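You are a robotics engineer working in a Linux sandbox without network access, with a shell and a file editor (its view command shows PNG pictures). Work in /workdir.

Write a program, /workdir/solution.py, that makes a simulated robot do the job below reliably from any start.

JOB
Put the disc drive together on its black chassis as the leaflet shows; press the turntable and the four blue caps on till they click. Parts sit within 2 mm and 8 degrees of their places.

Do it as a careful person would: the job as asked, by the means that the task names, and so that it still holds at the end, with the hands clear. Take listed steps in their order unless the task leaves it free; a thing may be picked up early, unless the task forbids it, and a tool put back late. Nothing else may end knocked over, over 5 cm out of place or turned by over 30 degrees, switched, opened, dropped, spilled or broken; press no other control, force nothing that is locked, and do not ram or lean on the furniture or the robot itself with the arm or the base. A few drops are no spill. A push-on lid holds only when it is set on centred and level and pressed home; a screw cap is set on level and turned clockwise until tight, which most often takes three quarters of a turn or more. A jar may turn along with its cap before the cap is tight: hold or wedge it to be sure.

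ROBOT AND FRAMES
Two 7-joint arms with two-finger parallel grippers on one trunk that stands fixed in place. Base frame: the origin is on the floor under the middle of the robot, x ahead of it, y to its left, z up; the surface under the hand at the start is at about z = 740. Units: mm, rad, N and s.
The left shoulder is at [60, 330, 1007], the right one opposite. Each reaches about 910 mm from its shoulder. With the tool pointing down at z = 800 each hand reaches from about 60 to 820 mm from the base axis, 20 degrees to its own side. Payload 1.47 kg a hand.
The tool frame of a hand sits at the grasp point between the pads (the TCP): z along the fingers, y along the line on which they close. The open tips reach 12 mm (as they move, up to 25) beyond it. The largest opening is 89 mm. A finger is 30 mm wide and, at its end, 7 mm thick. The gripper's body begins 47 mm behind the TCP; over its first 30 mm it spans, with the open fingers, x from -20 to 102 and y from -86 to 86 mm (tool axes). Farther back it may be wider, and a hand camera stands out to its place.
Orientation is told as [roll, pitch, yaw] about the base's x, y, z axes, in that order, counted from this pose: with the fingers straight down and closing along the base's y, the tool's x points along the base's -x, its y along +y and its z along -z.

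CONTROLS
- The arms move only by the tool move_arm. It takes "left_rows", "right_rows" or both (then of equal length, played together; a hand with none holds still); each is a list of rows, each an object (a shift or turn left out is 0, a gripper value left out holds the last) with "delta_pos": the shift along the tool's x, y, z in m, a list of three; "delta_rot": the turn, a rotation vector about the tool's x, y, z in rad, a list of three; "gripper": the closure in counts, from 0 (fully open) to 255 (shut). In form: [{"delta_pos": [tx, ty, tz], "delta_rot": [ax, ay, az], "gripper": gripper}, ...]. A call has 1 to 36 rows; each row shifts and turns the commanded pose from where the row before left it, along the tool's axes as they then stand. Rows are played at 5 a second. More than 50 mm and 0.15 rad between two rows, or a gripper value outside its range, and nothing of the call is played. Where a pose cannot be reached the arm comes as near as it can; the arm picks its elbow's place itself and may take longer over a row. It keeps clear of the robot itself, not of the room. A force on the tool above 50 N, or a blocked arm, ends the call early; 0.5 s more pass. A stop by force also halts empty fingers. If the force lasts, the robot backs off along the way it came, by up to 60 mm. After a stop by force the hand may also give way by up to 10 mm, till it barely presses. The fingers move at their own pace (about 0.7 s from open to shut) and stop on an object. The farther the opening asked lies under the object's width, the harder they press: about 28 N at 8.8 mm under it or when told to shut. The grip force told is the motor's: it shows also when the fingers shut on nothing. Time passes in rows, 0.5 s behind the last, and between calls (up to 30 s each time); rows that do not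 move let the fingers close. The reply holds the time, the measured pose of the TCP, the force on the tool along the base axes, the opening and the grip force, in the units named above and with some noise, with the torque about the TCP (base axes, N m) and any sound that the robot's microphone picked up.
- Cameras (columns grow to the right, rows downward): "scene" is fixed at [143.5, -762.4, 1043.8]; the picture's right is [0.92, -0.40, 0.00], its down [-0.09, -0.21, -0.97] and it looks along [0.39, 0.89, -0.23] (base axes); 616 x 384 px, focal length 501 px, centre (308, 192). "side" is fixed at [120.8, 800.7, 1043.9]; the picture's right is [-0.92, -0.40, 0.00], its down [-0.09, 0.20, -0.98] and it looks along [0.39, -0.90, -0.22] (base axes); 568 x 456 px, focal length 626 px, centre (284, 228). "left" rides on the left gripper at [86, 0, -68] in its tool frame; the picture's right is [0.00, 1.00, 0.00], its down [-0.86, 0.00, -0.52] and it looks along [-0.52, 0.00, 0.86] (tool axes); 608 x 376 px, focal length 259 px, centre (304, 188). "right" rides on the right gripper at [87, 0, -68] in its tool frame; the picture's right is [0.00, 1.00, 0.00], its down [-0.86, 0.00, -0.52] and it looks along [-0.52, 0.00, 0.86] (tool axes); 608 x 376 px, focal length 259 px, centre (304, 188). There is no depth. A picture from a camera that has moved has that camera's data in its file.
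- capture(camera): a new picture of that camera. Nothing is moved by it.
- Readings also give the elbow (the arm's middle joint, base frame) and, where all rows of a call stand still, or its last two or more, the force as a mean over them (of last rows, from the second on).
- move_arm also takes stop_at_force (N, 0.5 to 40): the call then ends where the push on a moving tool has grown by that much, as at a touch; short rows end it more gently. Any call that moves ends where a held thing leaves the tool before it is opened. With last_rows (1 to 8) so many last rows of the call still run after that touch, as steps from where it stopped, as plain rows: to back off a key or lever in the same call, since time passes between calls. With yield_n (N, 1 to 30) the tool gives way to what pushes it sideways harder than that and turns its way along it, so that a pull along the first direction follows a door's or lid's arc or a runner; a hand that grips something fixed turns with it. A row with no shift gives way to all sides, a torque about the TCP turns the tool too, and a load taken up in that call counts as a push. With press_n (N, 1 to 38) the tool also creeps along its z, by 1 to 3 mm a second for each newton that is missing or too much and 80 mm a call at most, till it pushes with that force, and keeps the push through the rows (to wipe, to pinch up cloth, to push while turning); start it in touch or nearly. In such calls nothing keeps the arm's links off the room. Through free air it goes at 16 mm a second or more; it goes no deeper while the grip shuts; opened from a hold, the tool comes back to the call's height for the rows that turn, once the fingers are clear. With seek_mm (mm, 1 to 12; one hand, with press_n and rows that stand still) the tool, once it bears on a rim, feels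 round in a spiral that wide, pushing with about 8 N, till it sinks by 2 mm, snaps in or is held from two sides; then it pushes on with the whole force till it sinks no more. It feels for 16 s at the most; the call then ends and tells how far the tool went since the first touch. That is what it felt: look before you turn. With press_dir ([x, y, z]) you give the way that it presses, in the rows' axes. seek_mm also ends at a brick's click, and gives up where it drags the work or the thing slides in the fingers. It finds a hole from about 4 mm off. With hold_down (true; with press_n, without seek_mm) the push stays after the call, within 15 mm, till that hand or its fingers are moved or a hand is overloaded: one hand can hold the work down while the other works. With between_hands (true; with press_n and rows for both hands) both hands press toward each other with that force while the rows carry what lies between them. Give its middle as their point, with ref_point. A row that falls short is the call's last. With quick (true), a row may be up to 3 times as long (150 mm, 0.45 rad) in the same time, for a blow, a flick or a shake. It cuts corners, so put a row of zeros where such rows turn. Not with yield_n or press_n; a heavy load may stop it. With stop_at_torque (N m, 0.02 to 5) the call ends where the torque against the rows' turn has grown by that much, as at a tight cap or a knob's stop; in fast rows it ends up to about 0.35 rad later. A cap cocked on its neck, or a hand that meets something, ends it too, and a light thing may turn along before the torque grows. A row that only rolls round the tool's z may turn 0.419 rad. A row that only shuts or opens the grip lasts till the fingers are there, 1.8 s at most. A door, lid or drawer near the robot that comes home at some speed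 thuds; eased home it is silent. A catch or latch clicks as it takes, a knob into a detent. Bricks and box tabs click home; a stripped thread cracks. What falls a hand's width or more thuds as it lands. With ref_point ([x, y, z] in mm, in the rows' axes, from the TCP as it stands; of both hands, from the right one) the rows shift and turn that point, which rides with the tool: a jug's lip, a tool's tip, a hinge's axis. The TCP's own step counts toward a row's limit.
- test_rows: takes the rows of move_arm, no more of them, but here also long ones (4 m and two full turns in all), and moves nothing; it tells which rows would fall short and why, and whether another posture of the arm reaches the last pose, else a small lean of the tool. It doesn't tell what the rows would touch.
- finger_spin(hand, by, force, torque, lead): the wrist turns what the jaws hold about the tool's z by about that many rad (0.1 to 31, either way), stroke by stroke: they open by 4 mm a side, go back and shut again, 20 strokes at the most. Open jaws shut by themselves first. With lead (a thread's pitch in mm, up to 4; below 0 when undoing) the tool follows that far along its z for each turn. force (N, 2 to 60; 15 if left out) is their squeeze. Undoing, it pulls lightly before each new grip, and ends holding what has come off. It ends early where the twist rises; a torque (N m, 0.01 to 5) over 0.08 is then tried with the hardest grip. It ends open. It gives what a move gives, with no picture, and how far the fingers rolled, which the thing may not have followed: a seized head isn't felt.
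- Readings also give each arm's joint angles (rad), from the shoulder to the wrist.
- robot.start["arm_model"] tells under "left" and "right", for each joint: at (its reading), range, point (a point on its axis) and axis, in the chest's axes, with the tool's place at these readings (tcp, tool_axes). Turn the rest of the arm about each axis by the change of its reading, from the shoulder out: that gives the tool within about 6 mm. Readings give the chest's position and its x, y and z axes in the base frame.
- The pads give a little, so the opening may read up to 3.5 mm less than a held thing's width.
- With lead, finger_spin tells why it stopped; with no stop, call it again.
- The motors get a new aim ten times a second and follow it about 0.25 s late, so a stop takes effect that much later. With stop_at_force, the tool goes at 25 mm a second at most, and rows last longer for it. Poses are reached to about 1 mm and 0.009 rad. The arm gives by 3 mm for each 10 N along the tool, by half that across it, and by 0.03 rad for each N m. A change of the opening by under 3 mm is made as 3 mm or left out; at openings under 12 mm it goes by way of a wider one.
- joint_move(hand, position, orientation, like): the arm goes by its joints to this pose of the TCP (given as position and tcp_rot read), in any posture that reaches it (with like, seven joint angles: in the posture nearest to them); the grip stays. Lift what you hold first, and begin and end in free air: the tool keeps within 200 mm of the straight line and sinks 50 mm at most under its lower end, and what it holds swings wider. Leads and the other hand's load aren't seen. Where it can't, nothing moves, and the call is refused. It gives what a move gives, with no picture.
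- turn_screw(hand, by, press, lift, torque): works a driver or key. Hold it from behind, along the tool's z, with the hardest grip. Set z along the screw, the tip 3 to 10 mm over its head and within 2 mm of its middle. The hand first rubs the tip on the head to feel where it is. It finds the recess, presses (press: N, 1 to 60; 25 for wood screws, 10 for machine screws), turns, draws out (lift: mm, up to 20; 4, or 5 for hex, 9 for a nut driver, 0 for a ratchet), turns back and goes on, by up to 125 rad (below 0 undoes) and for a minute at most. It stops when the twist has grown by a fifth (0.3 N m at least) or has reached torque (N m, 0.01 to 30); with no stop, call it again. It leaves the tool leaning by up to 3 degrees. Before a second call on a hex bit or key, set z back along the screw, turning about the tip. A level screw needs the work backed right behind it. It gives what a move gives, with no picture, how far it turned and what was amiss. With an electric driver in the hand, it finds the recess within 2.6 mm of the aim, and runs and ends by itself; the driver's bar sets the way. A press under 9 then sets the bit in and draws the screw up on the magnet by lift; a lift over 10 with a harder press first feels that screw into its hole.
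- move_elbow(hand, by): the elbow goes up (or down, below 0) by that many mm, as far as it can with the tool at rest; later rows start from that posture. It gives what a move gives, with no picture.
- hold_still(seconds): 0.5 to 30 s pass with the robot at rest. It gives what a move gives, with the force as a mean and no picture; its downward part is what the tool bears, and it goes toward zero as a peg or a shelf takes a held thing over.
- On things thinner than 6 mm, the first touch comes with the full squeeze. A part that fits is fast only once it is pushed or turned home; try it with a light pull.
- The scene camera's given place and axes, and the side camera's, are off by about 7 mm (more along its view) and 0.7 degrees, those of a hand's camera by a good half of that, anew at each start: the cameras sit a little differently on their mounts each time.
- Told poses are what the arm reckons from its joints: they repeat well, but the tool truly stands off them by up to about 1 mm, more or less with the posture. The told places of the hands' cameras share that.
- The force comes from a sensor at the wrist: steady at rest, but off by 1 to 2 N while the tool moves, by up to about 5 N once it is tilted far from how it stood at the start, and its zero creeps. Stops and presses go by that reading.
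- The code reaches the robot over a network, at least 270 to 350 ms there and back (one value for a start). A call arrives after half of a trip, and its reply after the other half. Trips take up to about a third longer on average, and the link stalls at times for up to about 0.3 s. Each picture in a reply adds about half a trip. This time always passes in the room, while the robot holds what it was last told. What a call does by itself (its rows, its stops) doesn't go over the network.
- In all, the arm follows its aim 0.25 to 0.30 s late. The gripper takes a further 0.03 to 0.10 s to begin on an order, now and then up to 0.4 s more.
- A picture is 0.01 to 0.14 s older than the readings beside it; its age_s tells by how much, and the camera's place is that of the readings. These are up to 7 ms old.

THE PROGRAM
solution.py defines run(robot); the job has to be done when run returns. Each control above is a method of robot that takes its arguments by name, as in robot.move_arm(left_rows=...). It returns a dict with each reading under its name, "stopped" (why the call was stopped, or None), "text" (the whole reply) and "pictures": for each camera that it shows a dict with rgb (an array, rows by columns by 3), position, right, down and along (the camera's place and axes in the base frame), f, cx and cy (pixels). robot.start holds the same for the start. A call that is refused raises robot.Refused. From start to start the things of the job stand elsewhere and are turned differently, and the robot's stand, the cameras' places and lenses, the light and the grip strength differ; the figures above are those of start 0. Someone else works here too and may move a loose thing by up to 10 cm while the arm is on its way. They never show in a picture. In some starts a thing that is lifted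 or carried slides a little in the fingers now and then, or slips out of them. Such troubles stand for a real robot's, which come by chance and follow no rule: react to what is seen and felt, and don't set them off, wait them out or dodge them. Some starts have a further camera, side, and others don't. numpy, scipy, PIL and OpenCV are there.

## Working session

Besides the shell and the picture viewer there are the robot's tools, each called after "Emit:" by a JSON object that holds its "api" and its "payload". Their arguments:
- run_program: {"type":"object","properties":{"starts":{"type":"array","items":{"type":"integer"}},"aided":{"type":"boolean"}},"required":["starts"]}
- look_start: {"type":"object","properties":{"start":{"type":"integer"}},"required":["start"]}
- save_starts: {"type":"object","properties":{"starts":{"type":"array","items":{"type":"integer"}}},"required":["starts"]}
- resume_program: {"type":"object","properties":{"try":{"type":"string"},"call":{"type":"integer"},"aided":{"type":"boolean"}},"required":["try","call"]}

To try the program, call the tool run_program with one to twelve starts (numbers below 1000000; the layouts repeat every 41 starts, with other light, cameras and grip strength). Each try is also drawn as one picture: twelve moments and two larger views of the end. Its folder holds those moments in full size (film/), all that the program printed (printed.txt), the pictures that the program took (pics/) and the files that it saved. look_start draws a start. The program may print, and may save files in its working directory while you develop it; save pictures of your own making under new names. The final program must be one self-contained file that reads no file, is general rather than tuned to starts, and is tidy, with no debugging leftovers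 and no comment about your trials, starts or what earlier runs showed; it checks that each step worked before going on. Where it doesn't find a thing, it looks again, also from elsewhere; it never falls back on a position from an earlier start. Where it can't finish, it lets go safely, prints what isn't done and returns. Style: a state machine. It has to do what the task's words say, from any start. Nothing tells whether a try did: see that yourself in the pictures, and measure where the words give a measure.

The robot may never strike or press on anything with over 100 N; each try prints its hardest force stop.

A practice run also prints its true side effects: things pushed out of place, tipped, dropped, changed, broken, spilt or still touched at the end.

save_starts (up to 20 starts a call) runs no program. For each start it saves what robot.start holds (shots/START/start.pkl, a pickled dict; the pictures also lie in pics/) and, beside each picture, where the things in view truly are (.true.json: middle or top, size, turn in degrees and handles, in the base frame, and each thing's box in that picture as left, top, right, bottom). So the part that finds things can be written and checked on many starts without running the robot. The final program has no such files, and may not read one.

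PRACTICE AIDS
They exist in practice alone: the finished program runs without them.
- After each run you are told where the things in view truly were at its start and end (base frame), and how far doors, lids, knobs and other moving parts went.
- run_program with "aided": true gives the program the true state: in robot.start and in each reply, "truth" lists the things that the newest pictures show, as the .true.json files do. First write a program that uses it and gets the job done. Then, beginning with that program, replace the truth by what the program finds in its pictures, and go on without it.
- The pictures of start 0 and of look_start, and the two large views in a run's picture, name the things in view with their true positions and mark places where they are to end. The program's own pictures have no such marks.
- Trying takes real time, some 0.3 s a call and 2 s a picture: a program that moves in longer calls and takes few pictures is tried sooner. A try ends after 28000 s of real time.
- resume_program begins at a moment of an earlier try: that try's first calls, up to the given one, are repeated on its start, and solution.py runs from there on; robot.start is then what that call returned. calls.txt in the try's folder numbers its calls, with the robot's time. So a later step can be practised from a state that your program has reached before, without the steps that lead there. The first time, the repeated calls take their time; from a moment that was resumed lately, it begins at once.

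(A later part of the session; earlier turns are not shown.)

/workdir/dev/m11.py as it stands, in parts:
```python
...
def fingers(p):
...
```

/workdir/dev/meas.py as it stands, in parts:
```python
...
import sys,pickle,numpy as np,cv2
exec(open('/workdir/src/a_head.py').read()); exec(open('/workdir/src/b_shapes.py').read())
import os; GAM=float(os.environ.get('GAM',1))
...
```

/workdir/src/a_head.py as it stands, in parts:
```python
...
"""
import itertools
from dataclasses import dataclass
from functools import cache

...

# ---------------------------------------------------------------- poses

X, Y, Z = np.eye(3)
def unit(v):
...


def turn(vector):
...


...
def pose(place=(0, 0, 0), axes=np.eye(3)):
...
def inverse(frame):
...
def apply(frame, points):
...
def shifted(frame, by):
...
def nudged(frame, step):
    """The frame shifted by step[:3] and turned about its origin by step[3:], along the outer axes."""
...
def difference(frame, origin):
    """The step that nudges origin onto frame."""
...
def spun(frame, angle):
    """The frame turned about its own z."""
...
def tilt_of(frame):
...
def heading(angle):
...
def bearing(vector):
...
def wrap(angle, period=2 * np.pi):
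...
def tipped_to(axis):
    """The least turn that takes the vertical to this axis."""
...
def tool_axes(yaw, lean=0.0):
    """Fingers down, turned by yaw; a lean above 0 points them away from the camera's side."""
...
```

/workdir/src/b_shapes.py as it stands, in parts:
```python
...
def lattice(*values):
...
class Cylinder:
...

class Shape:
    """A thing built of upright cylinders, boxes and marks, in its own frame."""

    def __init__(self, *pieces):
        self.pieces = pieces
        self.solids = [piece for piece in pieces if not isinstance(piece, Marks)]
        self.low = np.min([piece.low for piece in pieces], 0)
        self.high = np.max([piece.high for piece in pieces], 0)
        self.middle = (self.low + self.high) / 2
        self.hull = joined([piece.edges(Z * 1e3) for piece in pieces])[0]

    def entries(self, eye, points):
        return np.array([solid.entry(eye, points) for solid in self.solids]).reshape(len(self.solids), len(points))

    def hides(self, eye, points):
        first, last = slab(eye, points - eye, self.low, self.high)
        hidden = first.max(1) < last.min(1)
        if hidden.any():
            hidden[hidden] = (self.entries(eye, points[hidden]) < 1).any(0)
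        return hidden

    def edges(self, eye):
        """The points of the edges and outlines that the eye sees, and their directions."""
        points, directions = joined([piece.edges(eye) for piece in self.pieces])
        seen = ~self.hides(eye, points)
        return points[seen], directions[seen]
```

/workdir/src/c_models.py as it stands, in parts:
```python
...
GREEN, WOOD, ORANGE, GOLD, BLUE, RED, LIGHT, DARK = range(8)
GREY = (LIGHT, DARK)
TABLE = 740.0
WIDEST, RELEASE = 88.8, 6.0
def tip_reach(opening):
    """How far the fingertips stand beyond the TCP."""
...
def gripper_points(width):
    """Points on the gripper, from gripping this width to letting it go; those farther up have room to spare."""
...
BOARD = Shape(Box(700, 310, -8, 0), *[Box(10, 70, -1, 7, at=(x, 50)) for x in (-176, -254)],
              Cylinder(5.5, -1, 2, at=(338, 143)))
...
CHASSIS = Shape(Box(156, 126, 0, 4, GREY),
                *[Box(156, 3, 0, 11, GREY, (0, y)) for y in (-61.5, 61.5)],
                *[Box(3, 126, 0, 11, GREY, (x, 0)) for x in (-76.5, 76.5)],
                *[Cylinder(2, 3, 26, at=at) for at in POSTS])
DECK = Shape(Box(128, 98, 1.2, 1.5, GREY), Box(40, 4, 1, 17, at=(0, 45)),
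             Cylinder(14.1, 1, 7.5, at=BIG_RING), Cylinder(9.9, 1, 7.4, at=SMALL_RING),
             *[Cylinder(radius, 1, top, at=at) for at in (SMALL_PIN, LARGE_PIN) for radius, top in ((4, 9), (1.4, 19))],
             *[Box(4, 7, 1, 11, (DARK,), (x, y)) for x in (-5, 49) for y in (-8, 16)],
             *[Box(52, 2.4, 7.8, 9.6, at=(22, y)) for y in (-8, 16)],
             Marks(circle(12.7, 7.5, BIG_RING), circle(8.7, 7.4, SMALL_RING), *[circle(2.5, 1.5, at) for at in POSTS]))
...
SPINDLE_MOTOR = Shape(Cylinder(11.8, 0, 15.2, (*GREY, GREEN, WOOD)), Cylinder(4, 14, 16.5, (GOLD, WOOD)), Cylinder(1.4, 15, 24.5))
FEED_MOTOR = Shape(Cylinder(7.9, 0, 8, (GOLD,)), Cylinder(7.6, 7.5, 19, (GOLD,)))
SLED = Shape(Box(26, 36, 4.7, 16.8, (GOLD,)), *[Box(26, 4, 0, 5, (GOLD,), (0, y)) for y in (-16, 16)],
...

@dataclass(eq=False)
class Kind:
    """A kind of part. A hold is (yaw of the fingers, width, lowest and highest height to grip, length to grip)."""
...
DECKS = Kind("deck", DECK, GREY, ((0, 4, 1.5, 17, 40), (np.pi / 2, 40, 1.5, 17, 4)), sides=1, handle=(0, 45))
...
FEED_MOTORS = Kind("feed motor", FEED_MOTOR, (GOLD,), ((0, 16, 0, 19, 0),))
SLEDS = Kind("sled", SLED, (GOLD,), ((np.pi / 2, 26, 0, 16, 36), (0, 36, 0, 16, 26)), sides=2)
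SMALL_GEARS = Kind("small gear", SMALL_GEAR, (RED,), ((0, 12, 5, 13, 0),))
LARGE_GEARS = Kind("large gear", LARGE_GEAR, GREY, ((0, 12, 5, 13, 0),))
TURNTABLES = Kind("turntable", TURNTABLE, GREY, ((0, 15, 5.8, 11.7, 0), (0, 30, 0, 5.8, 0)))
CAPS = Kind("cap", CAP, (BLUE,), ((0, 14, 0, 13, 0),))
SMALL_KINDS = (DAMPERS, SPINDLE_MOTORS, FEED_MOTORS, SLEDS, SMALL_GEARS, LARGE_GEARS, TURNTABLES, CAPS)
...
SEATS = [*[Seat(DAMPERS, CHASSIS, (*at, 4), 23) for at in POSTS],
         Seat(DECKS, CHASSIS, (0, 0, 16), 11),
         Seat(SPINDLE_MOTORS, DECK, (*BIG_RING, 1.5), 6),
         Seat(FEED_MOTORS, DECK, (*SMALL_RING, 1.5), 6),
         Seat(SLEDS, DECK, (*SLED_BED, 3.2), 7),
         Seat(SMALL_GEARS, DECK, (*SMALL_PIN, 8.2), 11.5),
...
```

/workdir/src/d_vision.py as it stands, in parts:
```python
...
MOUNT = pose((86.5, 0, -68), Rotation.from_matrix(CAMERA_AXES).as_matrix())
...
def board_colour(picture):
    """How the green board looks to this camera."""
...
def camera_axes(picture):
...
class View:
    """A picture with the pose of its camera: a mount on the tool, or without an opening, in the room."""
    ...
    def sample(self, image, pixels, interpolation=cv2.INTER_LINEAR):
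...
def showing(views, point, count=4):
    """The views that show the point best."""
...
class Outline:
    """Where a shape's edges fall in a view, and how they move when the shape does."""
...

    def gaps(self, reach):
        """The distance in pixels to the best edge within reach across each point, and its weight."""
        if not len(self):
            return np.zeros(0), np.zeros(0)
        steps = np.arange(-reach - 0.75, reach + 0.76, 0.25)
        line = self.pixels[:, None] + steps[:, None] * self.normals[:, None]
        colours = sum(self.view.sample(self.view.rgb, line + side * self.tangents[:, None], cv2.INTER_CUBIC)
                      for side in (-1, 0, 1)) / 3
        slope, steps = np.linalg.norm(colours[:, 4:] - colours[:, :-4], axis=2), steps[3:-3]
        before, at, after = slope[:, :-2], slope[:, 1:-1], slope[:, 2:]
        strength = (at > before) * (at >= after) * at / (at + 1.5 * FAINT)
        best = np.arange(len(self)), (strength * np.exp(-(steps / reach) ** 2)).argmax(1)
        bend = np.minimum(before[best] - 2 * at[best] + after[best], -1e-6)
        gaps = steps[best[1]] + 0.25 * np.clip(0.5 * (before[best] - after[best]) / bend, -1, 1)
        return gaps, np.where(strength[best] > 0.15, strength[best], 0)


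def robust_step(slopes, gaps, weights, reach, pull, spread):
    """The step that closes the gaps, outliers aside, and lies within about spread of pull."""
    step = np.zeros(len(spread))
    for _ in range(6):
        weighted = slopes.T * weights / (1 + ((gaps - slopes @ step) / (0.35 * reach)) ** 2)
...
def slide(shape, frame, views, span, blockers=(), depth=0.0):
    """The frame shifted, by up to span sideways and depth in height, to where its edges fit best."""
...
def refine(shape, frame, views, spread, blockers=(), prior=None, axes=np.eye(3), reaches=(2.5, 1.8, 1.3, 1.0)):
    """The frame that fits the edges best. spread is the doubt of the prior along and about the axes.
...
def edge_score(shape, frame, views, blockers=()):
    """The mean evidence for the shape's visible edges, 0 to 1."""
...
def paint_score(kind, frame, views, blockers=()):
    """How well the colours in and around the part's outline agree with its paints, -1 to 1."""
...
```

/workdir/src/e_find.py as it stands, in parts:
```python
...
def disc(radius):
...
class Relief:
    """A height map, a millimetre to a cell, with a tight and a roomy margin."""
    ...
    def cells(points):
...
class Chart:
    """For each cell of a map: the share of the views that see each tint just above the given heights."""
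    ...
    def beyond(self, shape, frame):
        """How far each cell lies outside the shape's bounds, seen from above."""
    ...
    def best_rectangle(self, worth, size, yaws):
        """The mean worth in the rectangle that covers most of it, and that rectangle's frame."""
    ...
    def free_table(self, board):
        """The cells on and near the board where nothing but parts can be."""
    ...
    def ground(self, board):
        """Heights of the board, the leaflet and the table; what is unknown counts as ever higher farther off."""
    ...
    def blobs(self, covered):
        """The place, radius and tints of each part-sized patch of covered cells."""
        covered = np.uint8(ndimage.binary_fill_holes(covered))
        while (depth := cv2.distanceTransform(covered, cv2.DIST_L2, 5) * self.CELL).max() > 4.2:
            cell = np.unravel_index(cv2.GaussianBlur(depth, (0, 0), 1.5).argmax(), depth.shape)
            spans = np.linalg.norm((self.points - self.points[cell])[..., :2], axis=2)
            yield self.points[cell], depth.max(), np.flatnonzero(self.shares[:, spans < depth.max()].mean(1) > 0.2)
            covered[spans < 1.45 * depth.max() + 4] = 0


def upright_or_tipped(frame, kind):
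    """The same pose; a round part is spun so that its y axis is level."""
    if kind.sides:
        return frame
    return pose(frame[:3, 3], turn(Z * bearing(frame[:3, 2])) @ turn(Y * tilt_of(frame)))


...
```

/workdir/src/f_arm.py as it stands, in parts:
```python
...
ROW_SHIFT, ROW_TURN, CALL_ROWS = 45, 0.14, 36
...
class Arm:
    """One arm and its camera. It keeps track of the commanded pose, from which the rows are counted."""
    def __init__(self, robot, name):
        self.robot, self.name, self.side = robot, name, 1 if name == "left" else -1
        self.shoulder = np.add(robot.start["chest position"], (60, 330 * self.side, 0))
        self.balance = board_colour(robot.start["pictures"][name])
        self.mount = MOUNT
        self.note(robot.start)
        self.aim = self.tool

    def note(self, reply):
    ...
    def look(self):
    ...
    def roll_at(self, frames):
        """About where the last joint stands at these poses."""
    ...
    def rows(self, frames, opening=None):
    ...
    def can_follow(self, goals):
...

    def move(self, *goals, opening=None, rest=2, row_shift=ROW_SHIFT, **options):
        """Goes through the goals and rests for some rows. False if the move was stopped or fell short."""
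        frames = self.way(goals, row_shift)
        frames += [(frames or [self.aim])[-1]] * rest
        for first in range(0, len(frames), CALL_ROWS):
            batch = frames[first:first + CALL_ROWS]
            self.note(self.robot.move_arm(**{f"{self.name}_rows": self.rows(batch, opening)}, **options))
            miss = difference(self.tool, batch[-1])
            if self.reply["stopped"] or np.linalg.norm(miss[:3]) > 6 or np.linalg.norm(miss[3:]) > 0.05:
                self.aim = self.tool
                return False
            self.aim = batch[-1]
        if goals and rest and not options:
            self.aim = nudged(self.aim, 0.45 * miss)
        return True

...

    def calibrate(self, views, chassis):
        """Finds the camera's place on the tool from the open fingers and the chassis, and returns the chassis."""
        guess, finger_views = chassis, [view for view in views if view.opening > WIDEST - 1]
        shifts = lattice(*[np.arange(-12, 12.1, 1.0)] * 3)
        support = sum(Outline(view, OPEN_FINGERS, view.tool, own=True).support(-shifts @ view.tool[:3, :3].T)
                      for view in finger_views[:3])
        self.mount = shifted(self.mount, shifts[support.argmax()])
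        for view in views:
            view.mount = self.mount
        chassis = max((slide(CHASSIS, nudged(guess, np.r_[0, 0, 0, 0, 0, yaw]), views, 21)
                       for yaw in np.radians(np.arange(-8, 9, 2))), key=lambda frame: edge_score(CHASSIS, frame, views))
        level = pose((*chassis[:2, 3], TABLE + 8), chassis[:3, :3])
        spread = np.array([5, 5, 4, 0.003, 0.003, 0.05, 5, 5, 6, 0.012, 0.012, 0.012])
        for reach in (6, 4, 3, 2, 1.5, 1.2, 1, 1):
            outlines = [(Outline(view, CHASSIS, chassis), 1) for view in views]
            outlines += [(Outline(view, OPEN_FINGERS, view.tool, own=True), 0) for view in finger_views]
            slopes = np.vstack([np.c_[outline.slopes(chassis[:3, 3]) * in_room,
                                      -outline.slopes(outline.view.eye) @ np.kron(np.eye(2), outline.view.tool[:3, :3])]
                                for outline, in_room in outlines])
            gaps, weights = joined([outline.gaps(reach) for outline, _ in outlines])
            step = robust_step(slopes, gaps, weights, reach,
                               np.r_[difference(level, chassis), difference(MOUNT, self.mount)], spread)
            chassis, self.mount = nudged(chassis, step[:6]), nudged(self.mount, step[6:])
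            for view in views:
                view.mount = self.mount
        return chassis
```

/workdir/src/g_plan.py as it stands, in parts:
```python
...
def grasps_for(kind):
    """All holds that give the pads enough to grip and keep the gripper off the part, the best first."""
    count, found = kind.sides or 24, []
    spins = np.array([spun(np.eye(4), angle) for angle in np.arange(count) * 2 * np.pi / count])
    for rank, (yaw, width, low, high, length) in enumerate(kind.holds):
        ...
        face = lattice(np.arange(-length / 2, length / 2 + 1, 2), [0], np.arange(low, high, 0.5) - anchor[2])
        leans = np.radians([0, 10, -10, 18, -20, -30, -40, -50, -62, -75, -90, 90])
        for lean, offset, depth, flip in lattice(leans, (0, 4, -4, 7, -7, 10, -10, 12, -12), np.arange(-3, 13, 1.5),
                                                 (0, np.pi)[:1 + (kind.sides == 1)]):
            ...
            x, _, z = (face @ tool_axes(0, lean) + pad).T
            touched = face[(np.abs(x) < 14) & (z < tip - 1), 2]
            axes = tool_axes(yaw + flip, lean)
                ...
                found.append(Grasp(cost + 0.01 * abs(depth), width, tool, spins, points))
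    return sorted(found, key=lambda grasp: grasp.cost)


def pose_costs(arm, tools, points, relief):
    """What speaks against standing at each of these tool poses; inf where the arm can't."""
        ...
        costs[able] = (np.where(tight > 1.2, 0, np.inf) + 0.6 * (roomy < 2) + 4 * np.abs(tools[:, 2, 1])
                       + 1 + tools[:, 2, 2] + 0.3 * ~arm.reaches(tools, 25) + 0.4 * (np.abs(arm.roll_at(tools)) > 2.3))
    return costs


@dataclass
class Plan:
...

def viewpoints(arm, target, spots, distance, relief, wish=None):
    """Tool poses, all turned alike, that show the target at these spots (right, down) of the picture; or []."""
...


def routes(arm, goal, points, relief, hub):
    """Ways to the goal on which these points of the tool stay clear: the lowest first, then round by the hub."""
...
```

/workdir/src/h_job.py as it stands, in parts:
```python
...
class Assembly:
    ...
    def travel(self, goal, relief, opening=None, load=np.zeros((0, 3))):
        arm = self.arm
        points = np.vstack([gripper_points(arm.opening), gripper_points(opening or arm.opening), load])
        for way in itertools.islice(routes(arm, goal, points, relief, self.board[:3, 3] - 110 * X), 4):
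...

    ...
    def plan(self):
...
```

```bash
cd /workdir; for f in dev/hooks.py dev/x_truth.py dev/lib.py dev/s2.py dev/h2.py dev/p1.py dev/build.py dev/tr.sh; do echo "#### $f"; cat $f; done; ls runs; ls shots | head -3; ls shots/0 shots/0/pics
```

```text
#### dev/hooks.py

# ================= practice hooks
import pickle, time, traceback, zlib
np.set_printoptions(linewidth=200, suppress=True, precision=2)
LOG=[]; STATE={'name':'','truth':{}}
NAMES={'rubber damper':DAMPERS,'steel deck':DECKS,'spindle motor':SPINDLE_MOTORS,'feed motor':FEED_MOTORS,'laser sled':SLEDS,'small gear':SMALL_GEARS,'large gear':LARGE_GEARS,'turntable':TURNTABLES,'retaining cap':CAPS}
def _wrap(cls,name,f):
    old=getattr(cls,name); new=lambda self,*a,**k:f(old,self,*a,**k); setattr(cls,name,new)
def _look(old,arm):
    r=arm.robot.capture(camera=arm.name); p=r['pictures'][arm.name]; v=arm.view_of(p); arm.tool=v.tool
    v.truth=r.get('truth'); STATE['last']=v.truth; v.number=len(LOG); job=STATE['job']
    LOG.append(dict(state=STATE['name'],arm=arm.name,pic={**p,'rgb':cv2.imencode('.png',p['rgb'])[1]},tool=v.tool,aim=arm.aim,mount=arm.mount,balance=arm.balance,opening=arm.opening,truth=v.truth,clock=arm.reply['clock'],
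      seat=SEATS.index(job.seat) if getattr(job,'seat',None) else None,held=getattr(job,'held',None),thing=getattr(getattr(job,'thing',None),'frame',None),chassis=getattr(job,'chassis',None),board=getattr(job,'board',None),built={SEATS.index(s):f for s,f in job.built.items()}))
    return v
_wrap(Arm,'look',_look)
def _move(old,arm,*g,**k):
    aim=g[-1] if g else arm.aim; ok=old(arm,*g,**k); r=arm.reply; t=r['text']
    snd=[l for l in t.split('\n') if 'sound' in l.lower() or 'click' in l.lower() or 'thud' in l.lower()]
    if not ok or snd or VERBOSE or k.keys()-{'rest','opening','row_shift'}:
        print('    mv',arm.name[0],'t%.0f'%r['clock'],{a:b for a,b in k.items() if a not in('rest','row_shift')},'miss',difference(arm.tool,aim)[:3],'F',arm.force,'w',arm.opening,(r['stopped'] or '')[:70],snd or '')
    return ok
_wrap(Arm,'move',_move)
def _follow(old,arm,g):
    f=arm.way(g); r=arm.robot.test_rows(**{f"{arm.name}_rows": arm.rows(f[::-(len(f)//CALL_ROWS+1)][::-1])}); ok='every row is in reach' in r
    if not ok: print('    cannot',arm.name,g[-1][:3,3],'roll',arm.roll_at(g[-1]),r['text'][-330:].replace('\n',' '))
    return ok
_wrap(Arm,'can_follow',_follow)
def _state(name):
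    def f(old,job):
        STATE['name']=name; STATE['job']=job; r=old(job); s=getattr(job,'seat',None)
        extra=''
        if name=='plan' and r==job.pick:
            p=job.transfer; g=inverse(p.held); extra='%s cost %.1f w%d lean %.0f held %s goal %d'%(p.arm.name,p.cost,p.width,np.degrees(np.arcsin(-g[2,0])),p.held[:3,3],p.goal)
        if name=='examine' and job.thing is not None: extra='%s %s tilt %.0f'%([k.name for k in job.thing.kinds],job.thing.frame[:3,3],np.degrees(tilt_of(job.thing.frame)))
        if name!='choose': print('%s[%s]'%(name,s.kind.name if s else ''),'t%.0f'%max(a.reply['clock'] for a in job.arms),'#%d'%len(LOG),extra,flush=True)
        return r
    return f
def _in_hand(old,job,view,*a):
    h=old(job,view,*a)
    if h is None: print('    hand: none'); return h
    k=job.seat.kind; F=view.tool@h; m=apply(F,k.shape.middle); T=[t for t in view.truth or [] if NAMES.get(t['name']) is k]
    t=min(T,key=lambda t:np.linalg.norm(t['centre']-m)) if T else None
    print('    hand d',difference(h@pose(k.shape.middle),job.held@pose(k.shape.middle))*[1,1,1,57,57,57],'e%.2f p%.2f'%(edge_score(k.shape,F,[view]),paint_score(k,F,[view])),*(['true-est',(t['centre']-m)@view.tool[:3,:3],t.get('tilt')] if t else []))
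    return h
_wrap(Assembly,'in_hand',_in_hand)
VERBOSE=False
#EXTRA
for _n in ('set_up','survey','choose','examine','plan','pick','insert','press','check','set_down','finish'):
    if hasattr(Assembly,_n): _wrap(Assembly,_n,_state(_n))
_run=run
def run(robot):
    t=time.time()
    try: _run(robot)
    except Exception: print(traceback.format_exc()[-900:])
    finally: pickle.dump(LOG,open('log.pkl','wb')); print('real',round(time.time()-t),'cpu',round(time.process_time()))
#### dev/x_truth.py
def true_frame(t,b):
    k=NAMES[t['name']]; c=np.array(t['centre'],float); d=c[:2]-b; o=np.abs(d)-[155,350]
    out=np.r_[np.sign(d)*(np.arange(2)==o.argmax()),0]
    if k is DECKS and o.max()<0: out=unit(np.r_[d-[50,200],0])
    R=turn(np.cross(Z,out)*np.radians(t.get('tilt',0)))@turn(Z*(np.radians(t['yaw']) if k.sides else 0))
    return pose(c-R@[0,0,t['size'][2]/2],R)
def survey(self):
    self.board=self.chassis@pose((0,-40,0)); T={}
    self.ground = Relief(Relief.around(self.board).heights, [(LEAFLET, self.board @ pose((0, 195, -8), turn(X * LEAFLET_SLOPE)))])
    for arm in self.arms[::-1]:
        self.use(arm)
        for x,y in ((0,85),(160,85),(320,85),(320,-85),(160,-85),(0,-85))[::arm.side]:
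            for v in self.look_at(apply(self.board,(-x*arm.side,y,0)),((0,-0.2),),240,(-1.9,-0.3)):
                for t in v.truth: T[t['name'],tuple(t['centre'])]=t
    self.things=[Thing([NAMES[t['name']]],NAMES[t['name']].shape,true_frame(t,self.board[:2,3])) for t in T.values() if t['name'] in NAMES and all(np.linalg.norm(t['centre']-apply(f,s.kind.shape.middle))>9 for s,f in self.built.items() if s.kind is NAMES[t['name']])]
    return self.choose
def examine(self):
    th=self.thing; k=self.seat.kind; m=apply(th.frame,k.shape.middle)
    self.use(self.arms[int(m[1]<0)])
    V=self.look_at(m,AROUND,200 if k is DECKS else 145)
    t=min([t for t in V[-1].truth if NAMES.get(t['name']) is k],key=lambda t:np.linalg.norm(t['centre']-m))
    if np.linalg.norm(t['centre']-m)>5: th.frame=true_frame(t,self.board[:2,3]); print('moved'); return self.examine
    F0=true_frame(t,self.board[:2,3]); tl=.1 if t.get('tilt') else .002
    G=[F0]+([pose(F0[:3,3],turn(np.radians(t['tilt'])*heading(a))@turn(Z*np.radians(t['yaw']))) for a in np.arange(8)*np.pi/4] if t.get('tilt') and k is DECKS else [])
    th.frame=max((refine(k.shape,slide(k.shape,F,V,3,depth=3),V,(3,3,3,tl,tl,.05),reaches=(4,2.5,1.8,1.3,1)) for F in G),key=lambda F:edge_score(k.shape,F,V))
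    z=th.frame[2,3]; th.frame=th.frame if t.get('tilt') or k is DECKS else refine(k.shape,pose((*th.frame[:2,3],748 if z>745 else 740),th.frame[:3,:3]),V,(3,3,.1,tl,tl,.05))
    print('    z%.2f'%z,'ex',th.frame[:3,3]-F0[:3,3],'e%.2f p%.2f'%(edge_score(k.shape,th.frame,V),paint_score(k,th.frame,V)))
    return self.plan
Assembly.survey=survey; Assembly.examine=examine
#### dev/lib.py
import glob,pickle,sys
for _f in sorted(glob.glob('/workdir/src/*.py')): exec(compile(open(_f).read(),_f,'exec'))
np.set_printoptions(linewidth=200,suppress=True,precision=2)
def draw(view,items,scale=3,box=None):
    im=cv2.resize(view.rgb.clip(0,255).astype('u1'),None,fx=scale,fy=scale,interpolation=cv2.INTER_CUBIC); pts=[]
    for it in items:
        o=Outline(view,*it); pts.append(o.pixels)
        for u in (o.pixels+.5)*scale: cv2.circle(im,tuple(np.int32(u)),1 if scale>3 else 0,(255,0,255),-1)
    if box:
        p=np.vstack(pts); c=(p.min(0)+p.max(0))/2*scale if len(p) else np.array([304,188])*scale; w,h=box
        im=cv2.copyMakeBorder(im,h,h,w,w,0); x,y=np.int32(c)+[w//2,h//2]; im=im[y:y+h,x:x+w]
    return im
def sheet(ims,cols,out='/tmp/a.png'):
    ims=list(ims)
    while len(ims)%cols: ims.append(ims[0]*0)
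    cv2.imwrite(out,np.vstack([np.hstack(ims[i:i+cols]) for i in range(0,len(ims),cols)])[...,::-1])
import json
def truth_of(s):
    seen={}
    for f in glob.glob(f'/workdir/shots/{s}/pics/*.true.json'):
        for t in json.load(open(f))['things']: seen[t['name'],tuple(t['centre'])]=t
    return list(seen.values())
def board_of(s):
    for t in truth_of(s):
        if 'board' in t['name']: return np.array(t['centre'][:2])
    for t in truth_of(s):
        if 'chassis' in t['name']: return np.array(t['centre'][:2])-[40,0]
def raw_proj(p,P):
    q=(np.asarray(P,float)-p['position'])@np.array([p['right'],p['down'],p['along']]).T
    return (q[...,:2]/np.maximum(q[...,2:],1)*p['f']+[p['cx']-.5,p['cy']-.5]).astype('f4')
NAMES={'rubber damper':DAMPERS,'steel deck':DECKS,'spindle motor':SPINDLE_MOTORS,'feed motor':FEED_MOTORS,'laser sled':SLEDS,'small gear':SMALL_GEARS,'large gear':LARGE_GEARS,'turntable':TURNTABLES,'retaining cap':CAPS}
BOARDS=pickle.load(open('/workdir/dev/boards.pkl','rb'))
def true_frame(t,b):
    k=NAMES[t['name']]; c=np.array(t['centre'],float); d=c[:2]-b; o=np.abs(d)-[155,350]
    out=np.r_[np.sign(d)*(np.arange(2)==o.argmax()),0]
    if k is DECKS and o.max()<0: out=unit(np.r_[d-[50,200],0])
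    R=turn(np.cross(Z,out)*np.radians(t.get('tilt',0)))@turn(Z*(np.radians(t['yaw']) if k.sides else 0))
    return pose(c-R@[0,0,t['size'][2]/2],R)
def log_of(run): return pickle.load(open(f'/workdir/runs/{run}/log.pkl','rb'))
def pic_of(e): return {**e['pic'],'rgb':cv2.imdecode(e['pic']['rgb'],1)}
def view_of(e): return View(pic_of(e),e['balance'],e['tool'],e['mount'],e['opening'])
#### dev/s2.py
from lib import *
import time
ims=[]
for run in sys.argv[1:]:
    L=log_of(run); E=[e for e in L[:20] if e['state']=='survey']; V=[view_of(e) for e in E]; T={}
    for e in E:
        for t in e['truth']: T[t['name'],tuple(t['centre'])]=t
    T=[t for t in T.values() if t['name'] in NAMES]
    t0=time.time(); C=Chart(V); b,c=C.bench(); t1=time.time()
    sb,b=fit_large(BOARD,[b],V,(),6,.002); sc,c=fit_large(CHASSIS,[spun(c,a) for a in np.radians([-3,-1.5,0,1.5,3])],showing(V,c[:3,3]),(),6,.002); G=C.ground(b); lf=C.leaflet(b); t2=time.time()
    print(run,'board %.2f'%sb,b[:3,3],'chassis %.2f'%sc,c[:3,3],'leaf',None if lf is None else (apply(inverse(b),lf[:3,3]),np.degrees(bearing(lf[:3,0]))))
    free=C.free_table(b)
    sd,d=find_deck(C,V,c,free); t3=time.time()
    t=[t for t in T if NAMES[t['name']] is DECKS][0]; print('  deck %.2f'%sd,apply(d,DECK.middle)-t['centre'],np.degrees(tilt_of(d)),t['tilt'],np.degrees(bearing(d[:3,0])),t['yaw'])
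    S=[(CHASSIS,c),(DECK,d)]; R=Relief(G.heights,S); C2=Chart(V,R.heights,S)
    built=cv2.dilate(np.uint8(R.heights>b[2,3]+1),disc(4))[::2,::2]>0
    for p,r,tints in C2.blobs((C.beyond(BOARD,b)<140)&free&(np.where(built,C2.coloured,C2.coloured+C2.grey)>.5)):
        K=[k for k in SMALL_KINDS if set(k.tints)&set(tints)]
        F=sorted([(*identify(k,p+Z*2,showing(V,p),S,6,False),k) for k in K],key=lambda f:-f[0])
        t=min(T,key=lambda t:np.linalg.norm(t['centre']-p))
        if r<6 or len(K)>1 or F[0][0]<.7: print('  ',t['name'][:12].ljust(12),t['tilt'],(p-t['centre'])[:2],'r%.1f'%r,tints,[(k.name[:7],round(float(s),2)) for s,f,k in F],apply(F[0][1],F[0][2].shape.middle)-t['centre'])
    print('  times',t1-t0,t2-t1,t3-t2,time.time()-t3)
    ims.append(cv2.applyColorMap(np.uint8(np.clip((R.heights[::-2,::-2]-735)*3,0,255)),cv2.COLORMAP_TURBO)[...,::-1])
sheet(ims,2)
#### dev/h2.py
from lib import *
for run in sys.argv[1:]:
    L=log_of(run); out=[]
    for i,e in enumerate(L):
        if e['state']=='insert' and L[i-1]['state']=='pick':
            k=SEATS[e['seat']].kind; V=[view_of(L[i-1]),view_of(e)]
            def stat(shift=np.zeros(3),pitch=0):
                c=pose(k.shape.middle); H=[e['held'],nudged(e['held']@c,np.r_[shift,0,pitch,0])@inverse(c)]
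                O=[Outline(v,k.shape,v.tool@h) for v,h in zip(V,H)]
                if len(O[0])!=len(O[1]):
                    o=O[1]; O[0]=Outline(V[0],k.shape,V[0].tool@H[0]); 
                    j=np.linalg.norm(apply(inverse(V[0].tool@H[0]),O[0].points)[:,None]-apply(inverse(V[1].tool@H[1]),o.points),axis=2); keep=j.min(1)<.2; j=j.argmin(1)[keep]
                else: keep=j=slice(None)
                (g1,w1),(g2,w2)=[o.gaps(4) for o in O]; g1,w1,g2,w2=g1[keep],w1[keep],g2[j],w2[j]
                w=w1*w2
                return (w*(np.abs(g1-g2)<.8)).sum()/w.sum()
            out.append('%d %s %.2f(%.2f %.2f %.2f) w%.1f'%(i,k.name[:4],stat(),stat(np.array([0,0,2.])),stat(np.array([-3,0,3.]),.2),stat(pitch=.15),L[i-1]['opening']-e['opening']))
    print(run,' | '.join(out))
#### dev/p1.py
from lib import *
import time
from types import SimpleNamespace as NS
t=time.time(); print({k.name:len(grasps_for(k)) for k in NAMES.values()},time.time()-t)
for s in map(int,sys.argv[1:]):
    t=time.time(); S=pickle.load(open(f'../shots/{s}/start.pkl','rb')); b=BOARDS[s]; arms=[Arm(NS(start=S),h) for h in('left','right')]
    board=pose((*b,748),turn(-Z*np.pi/2)); ch=shifted(board,(40,0,0)); base=Relief.around(board)
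    leaf=pose((b[0]+205,b[1],740),board[:3,:3]@turn(X*LEAFLET_SLOPE))
    things=[[NAMES[x['name']],true_frame(x,b)] for x in truth_of(s) if x['name'] in NAMES]
    built=[(CHASSIS,ch),(LEAFLET,leaf)]; out=[]
    for seat in SEATS:
        i=[k for k,_ in things].index(seat.kind); k,F=things.pop(i)
        goal=dict(built)[seat.base]@pose(seat.place)
        R=Relief(base.heights,built+[(k.shape,f) for k,f in things])
        goals=[(shifted(goal,Z*h),.15*h) for h in (0,3,6) if h<=seat.mouth-4]
        if tilt_of(F)>.15: F=pose((b[0]-100,b[1],748))
        P=[p for a in arms if (p:=plan_transfer(a,k,F,goals,R))]
        if P:
            p=min(P,key=lambda p:p.cost); g=inverse(p.held); lean=np.degrees(np.arcsin(-g[2,0]))
            out.append(f'{k.name[:3]}:{p.arm.name[0]}{p.cost:.1f}/{lean:.0f}/h{p.goal}'+(f'/w{p.width}' if len(k.holds)>1 else ''))
        else: out.append(k.name.upper())
        built.append((k.shape,goal))
    print(s,b,' '.join(out),round(time.time()-t))
#### dev/build.py
import glob,sys
s='\n'.join(open(f).read().rstrip('\n')+'\n\n' for f in sorted(glob.glob('/workdir/src/*.py'))).rstrip('\n')+'\n'
if sys.argv[1:]!=['final']:
    s+=open('/workdir/dev/hooks.py').read().replace('#EXTRA','\n'.join(open('/workdir/dev/'+f).read() for f in sys.argv[1:]))
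open('/workdir/solution.py','w').write(s); exec(compile(s,'s','exec'),{'__name__':'__main__'}); print(s.count('\n'),'lines')
#### dev/tr.sh
grep -vE '^(left_|right_|chest|right j|left j|stopped in|    cannot)' $1 | sed -E 's/stopped in row [0-9]+ \([a-z ]+\): the force on the tool changed.*/FS/; s/ +/ /g; s/\{.stop_at_force.: ([0-9]+)\}/f\1/' | grep -vE '^(examine|pick|insert| mv . t[0-9]+ f6)' | cut -c1-170
004_start0
005_start0
006_start27
007_start2
007_start4
007_start5
008_start23
008_start7
009_start45
009_start46
009_start54
009_start56
0
1
10
shots/0:
pics
start.pkl

shots/0/pics:
000_left.json
000_left.png
000_left.true.json
000_right.json
000_right.png
000_right.true.json
000_scene.json
000_scene.png
000_scene.true.json
000_side.json
000_side.png
000_side.true.json
```

View /workdir/start0/pics/000_scene.png

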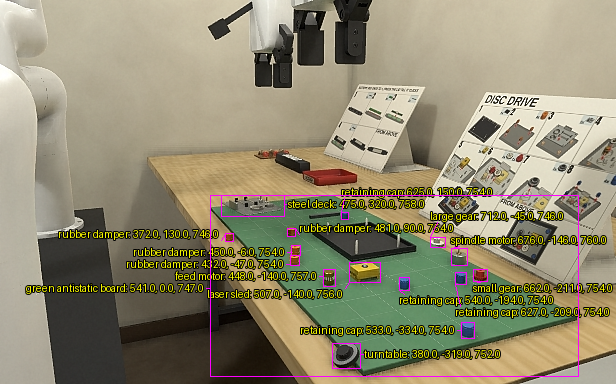

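```bash
cd /workdir; ls runs/009_start45 runs/009_start45/film | head -40; cat shots/21/pics/000_scene.true.json | head -c 1500; echo; tail -c 2500 runs/009_start45/printed.txt; head -5 runs/009_start45/calls.txt
```

```text
runs/009_start45:
calls.txt
film
film.png
log.pkl
pics
printed.txt
solution.py

runs/009_start45/film:
00_0s.png
01_38s.png
02_82s.png
03_134s.png
04_191s.png
05_263s.png
06_365s.png
07_499s.png
08_652s.png
09_803s.png
10_940s.png
11_1080s.png
{"time_s": 0.0, "things": [{"name": "rubber damper", "centre": [572.0, 108.0, 754.0], "size": [15.0, 15.0, 12.0], "yaw": 5.0, "tilt": 0, "foot_top_z": [748.0, 760.0]}, {"name": "rubber damper", "centre": [450.0, -89.0, 754.0], "size": [15.0, 15.0, 12.0], "yaw": -24.0, "tilt": 0, "foot_top_z": [748.0, 760.0], "box": [274, 246, 282, 257]}, {"name": "rubber damper", "centre": [413.0, 187.0, 754.0], "size": [15.0, 15.0, 12.0], "yaw": -54.0, "tilt": 0, "foot_top_z": [748.0, 760.0], "box": [210, 169, 218, 178]}, {"name": "rubber damper", "centre": [685.0, 169.0, 754.0], "size": [15.0, 15.0, 12.0], "yaw": -62.0, "tilt": 0, "foot_top_z": [748.0, 760.0], "box": [323, 144, 329, 151]}, {"name": "steel deck", "centre": [464.0, 335.0, 758.0], "size": [128.0, 98.0, 20.0], "yaw": 93.0, "tilt": 0, "foot_top_z": [748.0, 768.0], "box": [196, 119, 244, 155]}, {"name": "spindle motor", "centre": [364.0, -189.0, 752.0], "size": [24.0, 24.0, 25.0], "yaw": -90.0, "tilt": 90, "foot_top_z": [735.0, 769.0], "box": [247, 300, 263, 317]}, {"name": "feed motor", "centre": [469.0, -261.0, 757.0], "size": [16.0, 16.0, 19.0], "yaw": 19.0, "tilt": 0, "foot_top_z": [748.0, 767.0], "box": [325, 311, 336, 325]}, {"name": "small gear", "centre": [377.0, -54.0, 746.0], "size": [17.0, 17.0, 13.0], "yaw": -75.0, "tilt": 0, "foot_top_z": [740.0, 753.0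], "box": [230, 250, 240, 260]}, {"name": "large gear", "centre": [702.0, -179.0, 752.0], "size": [24.0, 24.0, 13.0], "yaw": -104.0, "tilt": 33, "foot_top_z": [738.0, 7
rce': 6} miss [ 0.43 -0.11 -0.17] F [ 0.2 -0.2  0. ] w 22.8  
    hand d [-0.11 -0.21  0.02 -0.    0.01 -0.  ] e0.34 p-0.73 true-est [ 0.84 -0.32 -0.5 ] 0
pick[cap] t991 #184 
    cannot right [575.15 107.41 812.78] roll -2.372587920199752 right hand would fall short: row 8, 9 (row 8: joint 1 at its end (1 is at the shoulder); short by 25.0 mm and 0.052 rad; another posture of the arm reaches the last pose)
    cannot right [575.15 107.41 812.78] roll -2.372587920199752 right hand would fall short: row 8, 9 (row 8: joint 1 at its end (1 is at the shoulder); short by 29.0 mm and 0.052 rad; another posture of the arm reaches the last pose)
    cannot right [575.15 107.41 812.78] roll -2.372587920199752 right hand would fall short: row 9, 10 (row 9: joint 1 at its end (1 is at the shoulder); short by 39.0 mm and 0.07 rad; another posture of the arm reaches the last pose)
    cannot right [575.15 107.41 812.78] roll -2.372587920199752 right hand would fall short: row 18, 19 (row 18: joint 1 at its end (1 is at the shoulder); short by 20.0 mm and 0.0 rad; another posture of the arm reaches the last pose)
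STUCK
survey[cap] t1045 #196 
    z740.77 ex [0.01 0.43 0.55] e0.64 p0.66
examine[cap] t1059 #199 ['cap'] [ 662.01 -154.57  740.05] tilt 0
plan[cap] t1059 #199 right cost 1.1 w14 lean -0 held [ 4.    0.   29.95] goal 0
    mv r t1070 {'stop_at_force': 6} miss [-0.12 -0.32 -0.46] F [ 0.1 -0.5  0.1] w 22.4  
    hand d [-0.16 -0.22  0.01  0.01 -0.01  0.  ] e0.30 p-0.51 true-est [ 0.34  0.18 -0.51] 0
pick[cap] t1074 #201 
    cannot right [574.83 107.   812.59] roll -2.37057617574715 right hand would fall short: row 8, 9 (row 8: joint 1 at its end (1 is at the shoulder); short by 22.0 mm and 0.035 rad; another posture of the arm reaches the last pose)
    cannot right [574.83 107.   812.59] roll -2.37057617574715 right hand would fall short: row 8, 9 (row 8: joint 1 at its end (1 is at the shoulder); short by 27.0 mm and 0.052 rad; another posture of the arm reaches the last pose)
    cannot right [574.83 107.   812.59] roll -2.37057617574715 right hand would fall short: row 9, 10 (row 9: joint 1 at its end (1 is at the shoulder); short by 37.0 mm and 0.07 rad; another posture of the arm reaches the last pose)
    cannot right [574.83 107.   812.59] roll -2.37057617574715 right hand would fall short: row 18, 19 (row 18: joint 1 at its end (1 is at the shoulder); short by 17.0 mm and 0.0 rad; another posture of the arm reaches the last pose)
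STUCK
real 1244 cpu 38
1 1.1 s test_rows
2 5.6 s move_arm
3 6.0 s test_rows
4 8.8 s move_arm
5 9.2 s capture
```

```bash
cd /workdir; cp -r src /tmp/src_old; python - <<'EOF'
import re
def sub(f,a,b,n=1):
    s=open(f).read(); assert s.count(a)>=1,(f,a); open(f,'w').write(s.replace(a,b) if n==0 else s.replace(a,b,n))
sub('src/a_head.py','import itertools\nfrom dataclasses','import itertools\nfrom contextlib import suppress\nfrom dataclasses')
sub('src/a_head.py','''# ---------------------------------------------------------------- poses
''','''
class Mishap(Exception):
    """A step did not work out."""


def require(condition, complaint):
    if not condition:
        raise Mishap(complaint)


# ---------------------------------------------------------------- poses
''')
sub('src/b_shapes.py','''class Shape:
''','''class Placed:
    """A shape as one piece of a larger one."""

    def __init__(self, shape, frame):
        self.shape, self.frame, self.into = shape, frame, inverse(frame)
        self.low, self.high = apply(frame, shape.hull).min(0), apply(frame, shape.hull).max(0)

    def edges(self, eye):
        points, directions = self.shape.edges(apply(self.into, eye))
        return apply(self.frame, points), directions @ self.frame[:3, :3].T

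    def entry(self, eye, points):
        return self.shape.entries(apply(self.into, eye), apply(self.into, points)).min(0)


class Shape:
''')
sub('src/c_models.py','''FEED_MOTOR = Shape(Cylinder(7.9, 0, 8, (GOLD,)), Cylinder(7.6, 7.5, 19, (GOLD,)))''',
'''FEED_MOTOR = Shape(Cylinder(7.9, 0, 8, (GOLD,)), Cylinder(8.1, 9, 13, (*GREY, WOOD)), Cylinder(7.6, 7.5, 19, (GOLD,)))''')
sub('src/c_models.py','((0, 12, 5, 13, 0),))\nLARGE','((0, 12, 5, 13, 0), (0, 17.5, 0, 5, 0)))\nLARGE')
sub('src/c_models.py','GREY, ((0, 12, 5, 13, 0),))','GREY, ((0, 12, 5, 13, 0), (0, 24.5, 0, 5, 0)))')
sub('src/d_vision.py','''    def gaps(self, reach):
        """The distance in pixels to the best edge within reach across each point, and its weight."""
        if not len(self):
            return np.zeros(0), np.zeros(0)
''','''    def gaps(self, reach, view=None):
        """The distance in pixels to the best edge within reach across each point, and its weight."""
        if not len(self):
            return np.zeros(0), np.zeros(0)
        view = view or self.view
''')
sub('src/d_vision.py','''        colours = sum(self.view.sample(self.view.rgb, line''','''        colours = sum(view.sample(view.rgb, line''')
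sub('src/d_vision.py','''np.where(strength[best] > 0.15, strength[best], 0)
''','''np.where(strength[best] > 0.15, strength[best], 0)

    def likeness(self, view):
        """The share of these edges that a later view of the same camera shows at the same pixels."""
        (gaps, weights), (new_gaps, new_weights) = self.gaps(4), self.gaps(4, view)
        return np.average(np.r_[np.abs(gaps - new_gaps) < 0.8, 1], weights=np.r_[weights * new_weights, 0.1])
''')
s=open('src/e_find.py').read()
s=s[:s.index('def upright_or_tipped')]+'''@cache
def attitudes(kind, level):
    """The ways that a part may rest: on one of its ends, or else tipped."""
    rings = ((0, 1), (180, 1)) if level else ((18, 6), (36, 12), (62, 12), (90, 24), (140, 12))
    spins = np.arange(0, 2 * np.pi / kind.sides, np.pi / (12 if level else 6)) if kind.sides else [0]
    return [turn(Z * azimuth) @ turn(Y * np.radians(tilt)) @ turn(Z * (spin - azimuth * (tilt < 50)))
            for tilt, count in rings if tilt <= 90 or not kind.reversible
            for azimuth in np.arange(count) * 2 * np.pi / count for spin in (spins if level or tilt < 50 else spins[::3])]


def fit_score(kind, frame, views, blockers):
    return edge_score(kind.shape, frame, views, blockers) + 0.3 * paint_score(kind, frame, views, blockers)


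def identify(kind, middle, views, blockers, span, content=0.8):
    """The score and frame of the best fit of such a part within span of middle.
    Tipped attitudes are tried unless a level one scores above content; a doubt goes in favour of standing upright."""
    shape, fits = kind.shape, []
    for level in (True, False):
        guesses = [slide(shape, pose(middle - axes @ shape.middle, axes), views, span, blockers, depth=4)
                   for axes in attitudes(kind, level)]
        for guess in sorted(guesses, key=lambda frame: -edge_score(shape, frame, views, blockers))[:4]:
            for give in (0.002, 0.15)[not level:]:
                frame = refine(shape, guess, views, (2, 2, 2, give, give, 0.15), blockers, reaches=(2.5, 2.5, 1.8, 1.3, 1))
                fits.append((fit_score(kind, frame, views, blockers) + 0.04 * (tilt_of(frame) < 0.01), frame))
        score, frame = max(fits, key=lambda fit: fit[0])
        if score > content:
            break
    return score, frame if kind.sides else pose(frame[:3, 3], turn(Z * bearing(frame[:3, 2])) @ turn(Y * tilt_of(frame)))


def fit_large(shape, guesses, views, blockers, span, tilt):
    """The edge score and frame of the best fit of the drive, deck or board near any of the guesses."""
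    guesses = sorted((slide(shape, guess, views, span, blockers, depth=30 * tilt) for guess in guesses),
                     key=lambda frame: -edge_score(shape, frame, views, blockers))
    fits = [refine(shape, guess, views, (4, 4, 0.3 + 30 * tilt, tilt, tilt, 0.04), blockers, reaches=(5, 3.5, 2.5, 1.8, 1.3, 1))
            for guess in guesses[:3]]
    return max(((edge_score(shape, frame, views, blockers), frame) for frame in fits), key=lambda fit: fit[0])


def fit_deck(guesses, views, blockers, slopes=(0.1,)):
    tilts = [np.zeros(3), *[slope * heading(angle) for slope in slopes for angle in np.arange(6) * np.pi / 3]]
    return fit_large(DECK, [nudged(guess, np.r_[0, 0, 0, tilt]) for guess in guesses for tilt in tilts], views, blockers, 7, 0.1)
'''
open('src/e_find.py','w').write(s)
EOF
cat > src/f_bench.py <<'EOF'
# ---------------------------------------------------------------- what is known of the bench

FOUND, LARGE_FOUND = 0.45, 0.33


@dataclass(eq=False)
class Thing:
    """A loose part: the kinds that it may be, the likeliest first, and its frame."""
    kinds: list
    frame: np.ndarray

    @property
    def shape(self):
        return self.kinds[0].shape

    @property
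    def middle(self):
        return apply(self.frame, self.shape.middle)


def levelled(frame):
    """The frame as it would lie flat on the board."""
    return pose((*frame[:2, 3], TABLE + 8), turn(Z * bearing(frame[:3, 0])))


class Bench:
    """The board, the drive as far as it is built (each seat's part in the chassis's frame) and the loose things."""

    def __init__(self, chart):
        found = chart.bench()
        require(found, "the board and the chassis are not in sight")
        self.board, self.chassis = found
        self.ground = chart.ground(self.board)
        self.built, self.things = {}, []

    def drive(self):
        return [(CHASSIS, self.chassis), *[(seat.kind.shape, self.chassis @ offset) for seat, offset in self.built.items()]]

    def solids(self, without=None):
        return self.drive() + [(thing.shape, thing.frame) for thing in self.things if thing is not without]

    def relief(self, without=None):
        return Relief(self.ground.heights, self.solids(without))

    def frame_of(self, seat):
        return dict(self.drive())[seat.base] @ pose(seat.place)

    def on_drive(self, point):
        return (np.abs(apply(inverse(self.chassis), point)[:2]) < CHASSIS.high[:2]).all()

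    def follow_drive(self, views, blockers=(), guesses=()):
        whole = Shape(*[Placed(shape, inverse(self.chassis) @ frame) for shape, frame in self.drive()])
        guesses = [spun(levelled(guess), yaw) for guess in (self.chassis, *guesses) for yaw in (-0.05, -0.025, 0, 0.025, 0.05)]
        score, chassis = fit_large(whole, guesses, views, blockers, 8, 0.002)
        require(score > LARGE_FOUND, "the chassis is not where it was")
        self.chassis = chassis

    def locate(self, seat, views, blockers):
        """The seat's frame as these views show it: first the whole drive is fitted, then the part that bears the seat."""
        self.follow_drive(views, blockers)
        blockers = [*blockers, *[solid for solid in self.drive() if solid[0] is not seat.base]]
        return refine(seat.base, dict(self.drive())[seat.base], views, (1, 1, 0.3, 0.003, 0.003, 0.02), blockers,
                      reaches=(2, 1.3, 1)) @ pose(seat.place)

    def take_stock(self, views):
        """Finds the board, the drive and all loose things anew."""
        chart = Chart(views)
        found = chart.bench()
        require(found, "the board and the chassis are not in sight")
        self.board = fit_large(BOARD, found[:1], views, (), 6, 0.002)[1]
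        self.ground, self.things = chart.ground(self.board), []
        self.follow_drive(showing(views, found[1][:3, 3] + 30 * Z), guesses=found[1:])
        free = chart.free_table(self.board)
        if not any(seat.kind is DECKS for seat in self.built):
            self.find_deck(chart, views, free)
        solids, heights = self.solids(), self.relief().heights
        chart = Chart(views, heights, solids)
        raised = cv2.dilate(np.uint8(heights > self.ground.heights + 1), disc(4))[::chart.CELL, ::chart.CELL]
        for point, tints in chart.blobs(free & (chart.coloured + chart.grey * (raised == 0) > 0.5)):
            kinds = [kind for kind in SMALL_KINDS if set(kind.tints) & set(tints)]
            if kinds and not any(seat.kind in kinds and np.linalg.norm((self.frame_of(seat)[:3, 3] - point)[:2]) < 12
                                 for seat in self.built):
                fits = sorted(((*identify(kind, point + 2 * Z, showing(views, point), solids, 6, -np.inf), kind)
                               for kind in kinds), key=lambda fit: -fit[0])
                if fits[0][0] > FOUND - 0.15:
                    self.things.append(Thing([kind for *_, kind in fits], fits[0][1]))

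    def find_deck(self, chart, views, free):
        worth = np.where(chart.beyond(CHASSIS, self.chassis) > 3, chart.grey, chart.shares[LIGHT]) * free - chart.bare
        _, flat = chart.best_rectangle(worth, DECK.high[:2] * 2, np.radians(np.arange(0, 180, 4)))
        fits = []
        for height in (3, 11, 19, 27):
            guesses = [shifted(spun(flat, spin), Z * height) for spin in (0, np.pi)]
            fits.append(fit_deck(guesses, showing(views, flat[:3, 3]), (), (0.1,) if height < 10 else (0.12, 0.26)))
            if fits[-1][0] > 0.52:
                break
        score, frame = max(fits, key=lambda fit: fit[0])
        if score > LARGE_FOUND:
            self.things.append(Thing([DECKS], frame))

    def recognise(self, thing, views):
        """Settles from close views what the thing is and how it lies. False if it is not there."""
        blockers = self.solids(thing)
        if thing.kinds == [DECKS]:
            score, thing.frame = fit_deck([thing.frame], views, blockers)
            return score > LARGE_FOUND
        fits = []
        for height in (0, 8, 16, 24) if self.on_drive(thing.middle) else (0,):
            fits += [(*identify(kind, thing.middle + Z * height, views, blockers, 6), kind) for kind in thing.kinds]
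            score, frame, kind = max(fits, key=lambda fit: fit[0])
            if score > FOUND + 0.15:
                break
        if score > FOUND:
            floor = self.ground.heights[Relief.cells(frame[:3, 3])]
            if tilt_of(frame) < 0.01 and abs(frame[2, 3] - floor) < 2.5:
                frame = refine(kind.shape, pose((*frame[:2, 3], floor), frame[:3, :3]), views,
                               (2, 2, 0.03, 0.002, 0.002, 0.05), blockers)
            thing.kinds, thing.frame = [kind], frame
        return score > FOUND

    def search_drive(self, kind, views, near):
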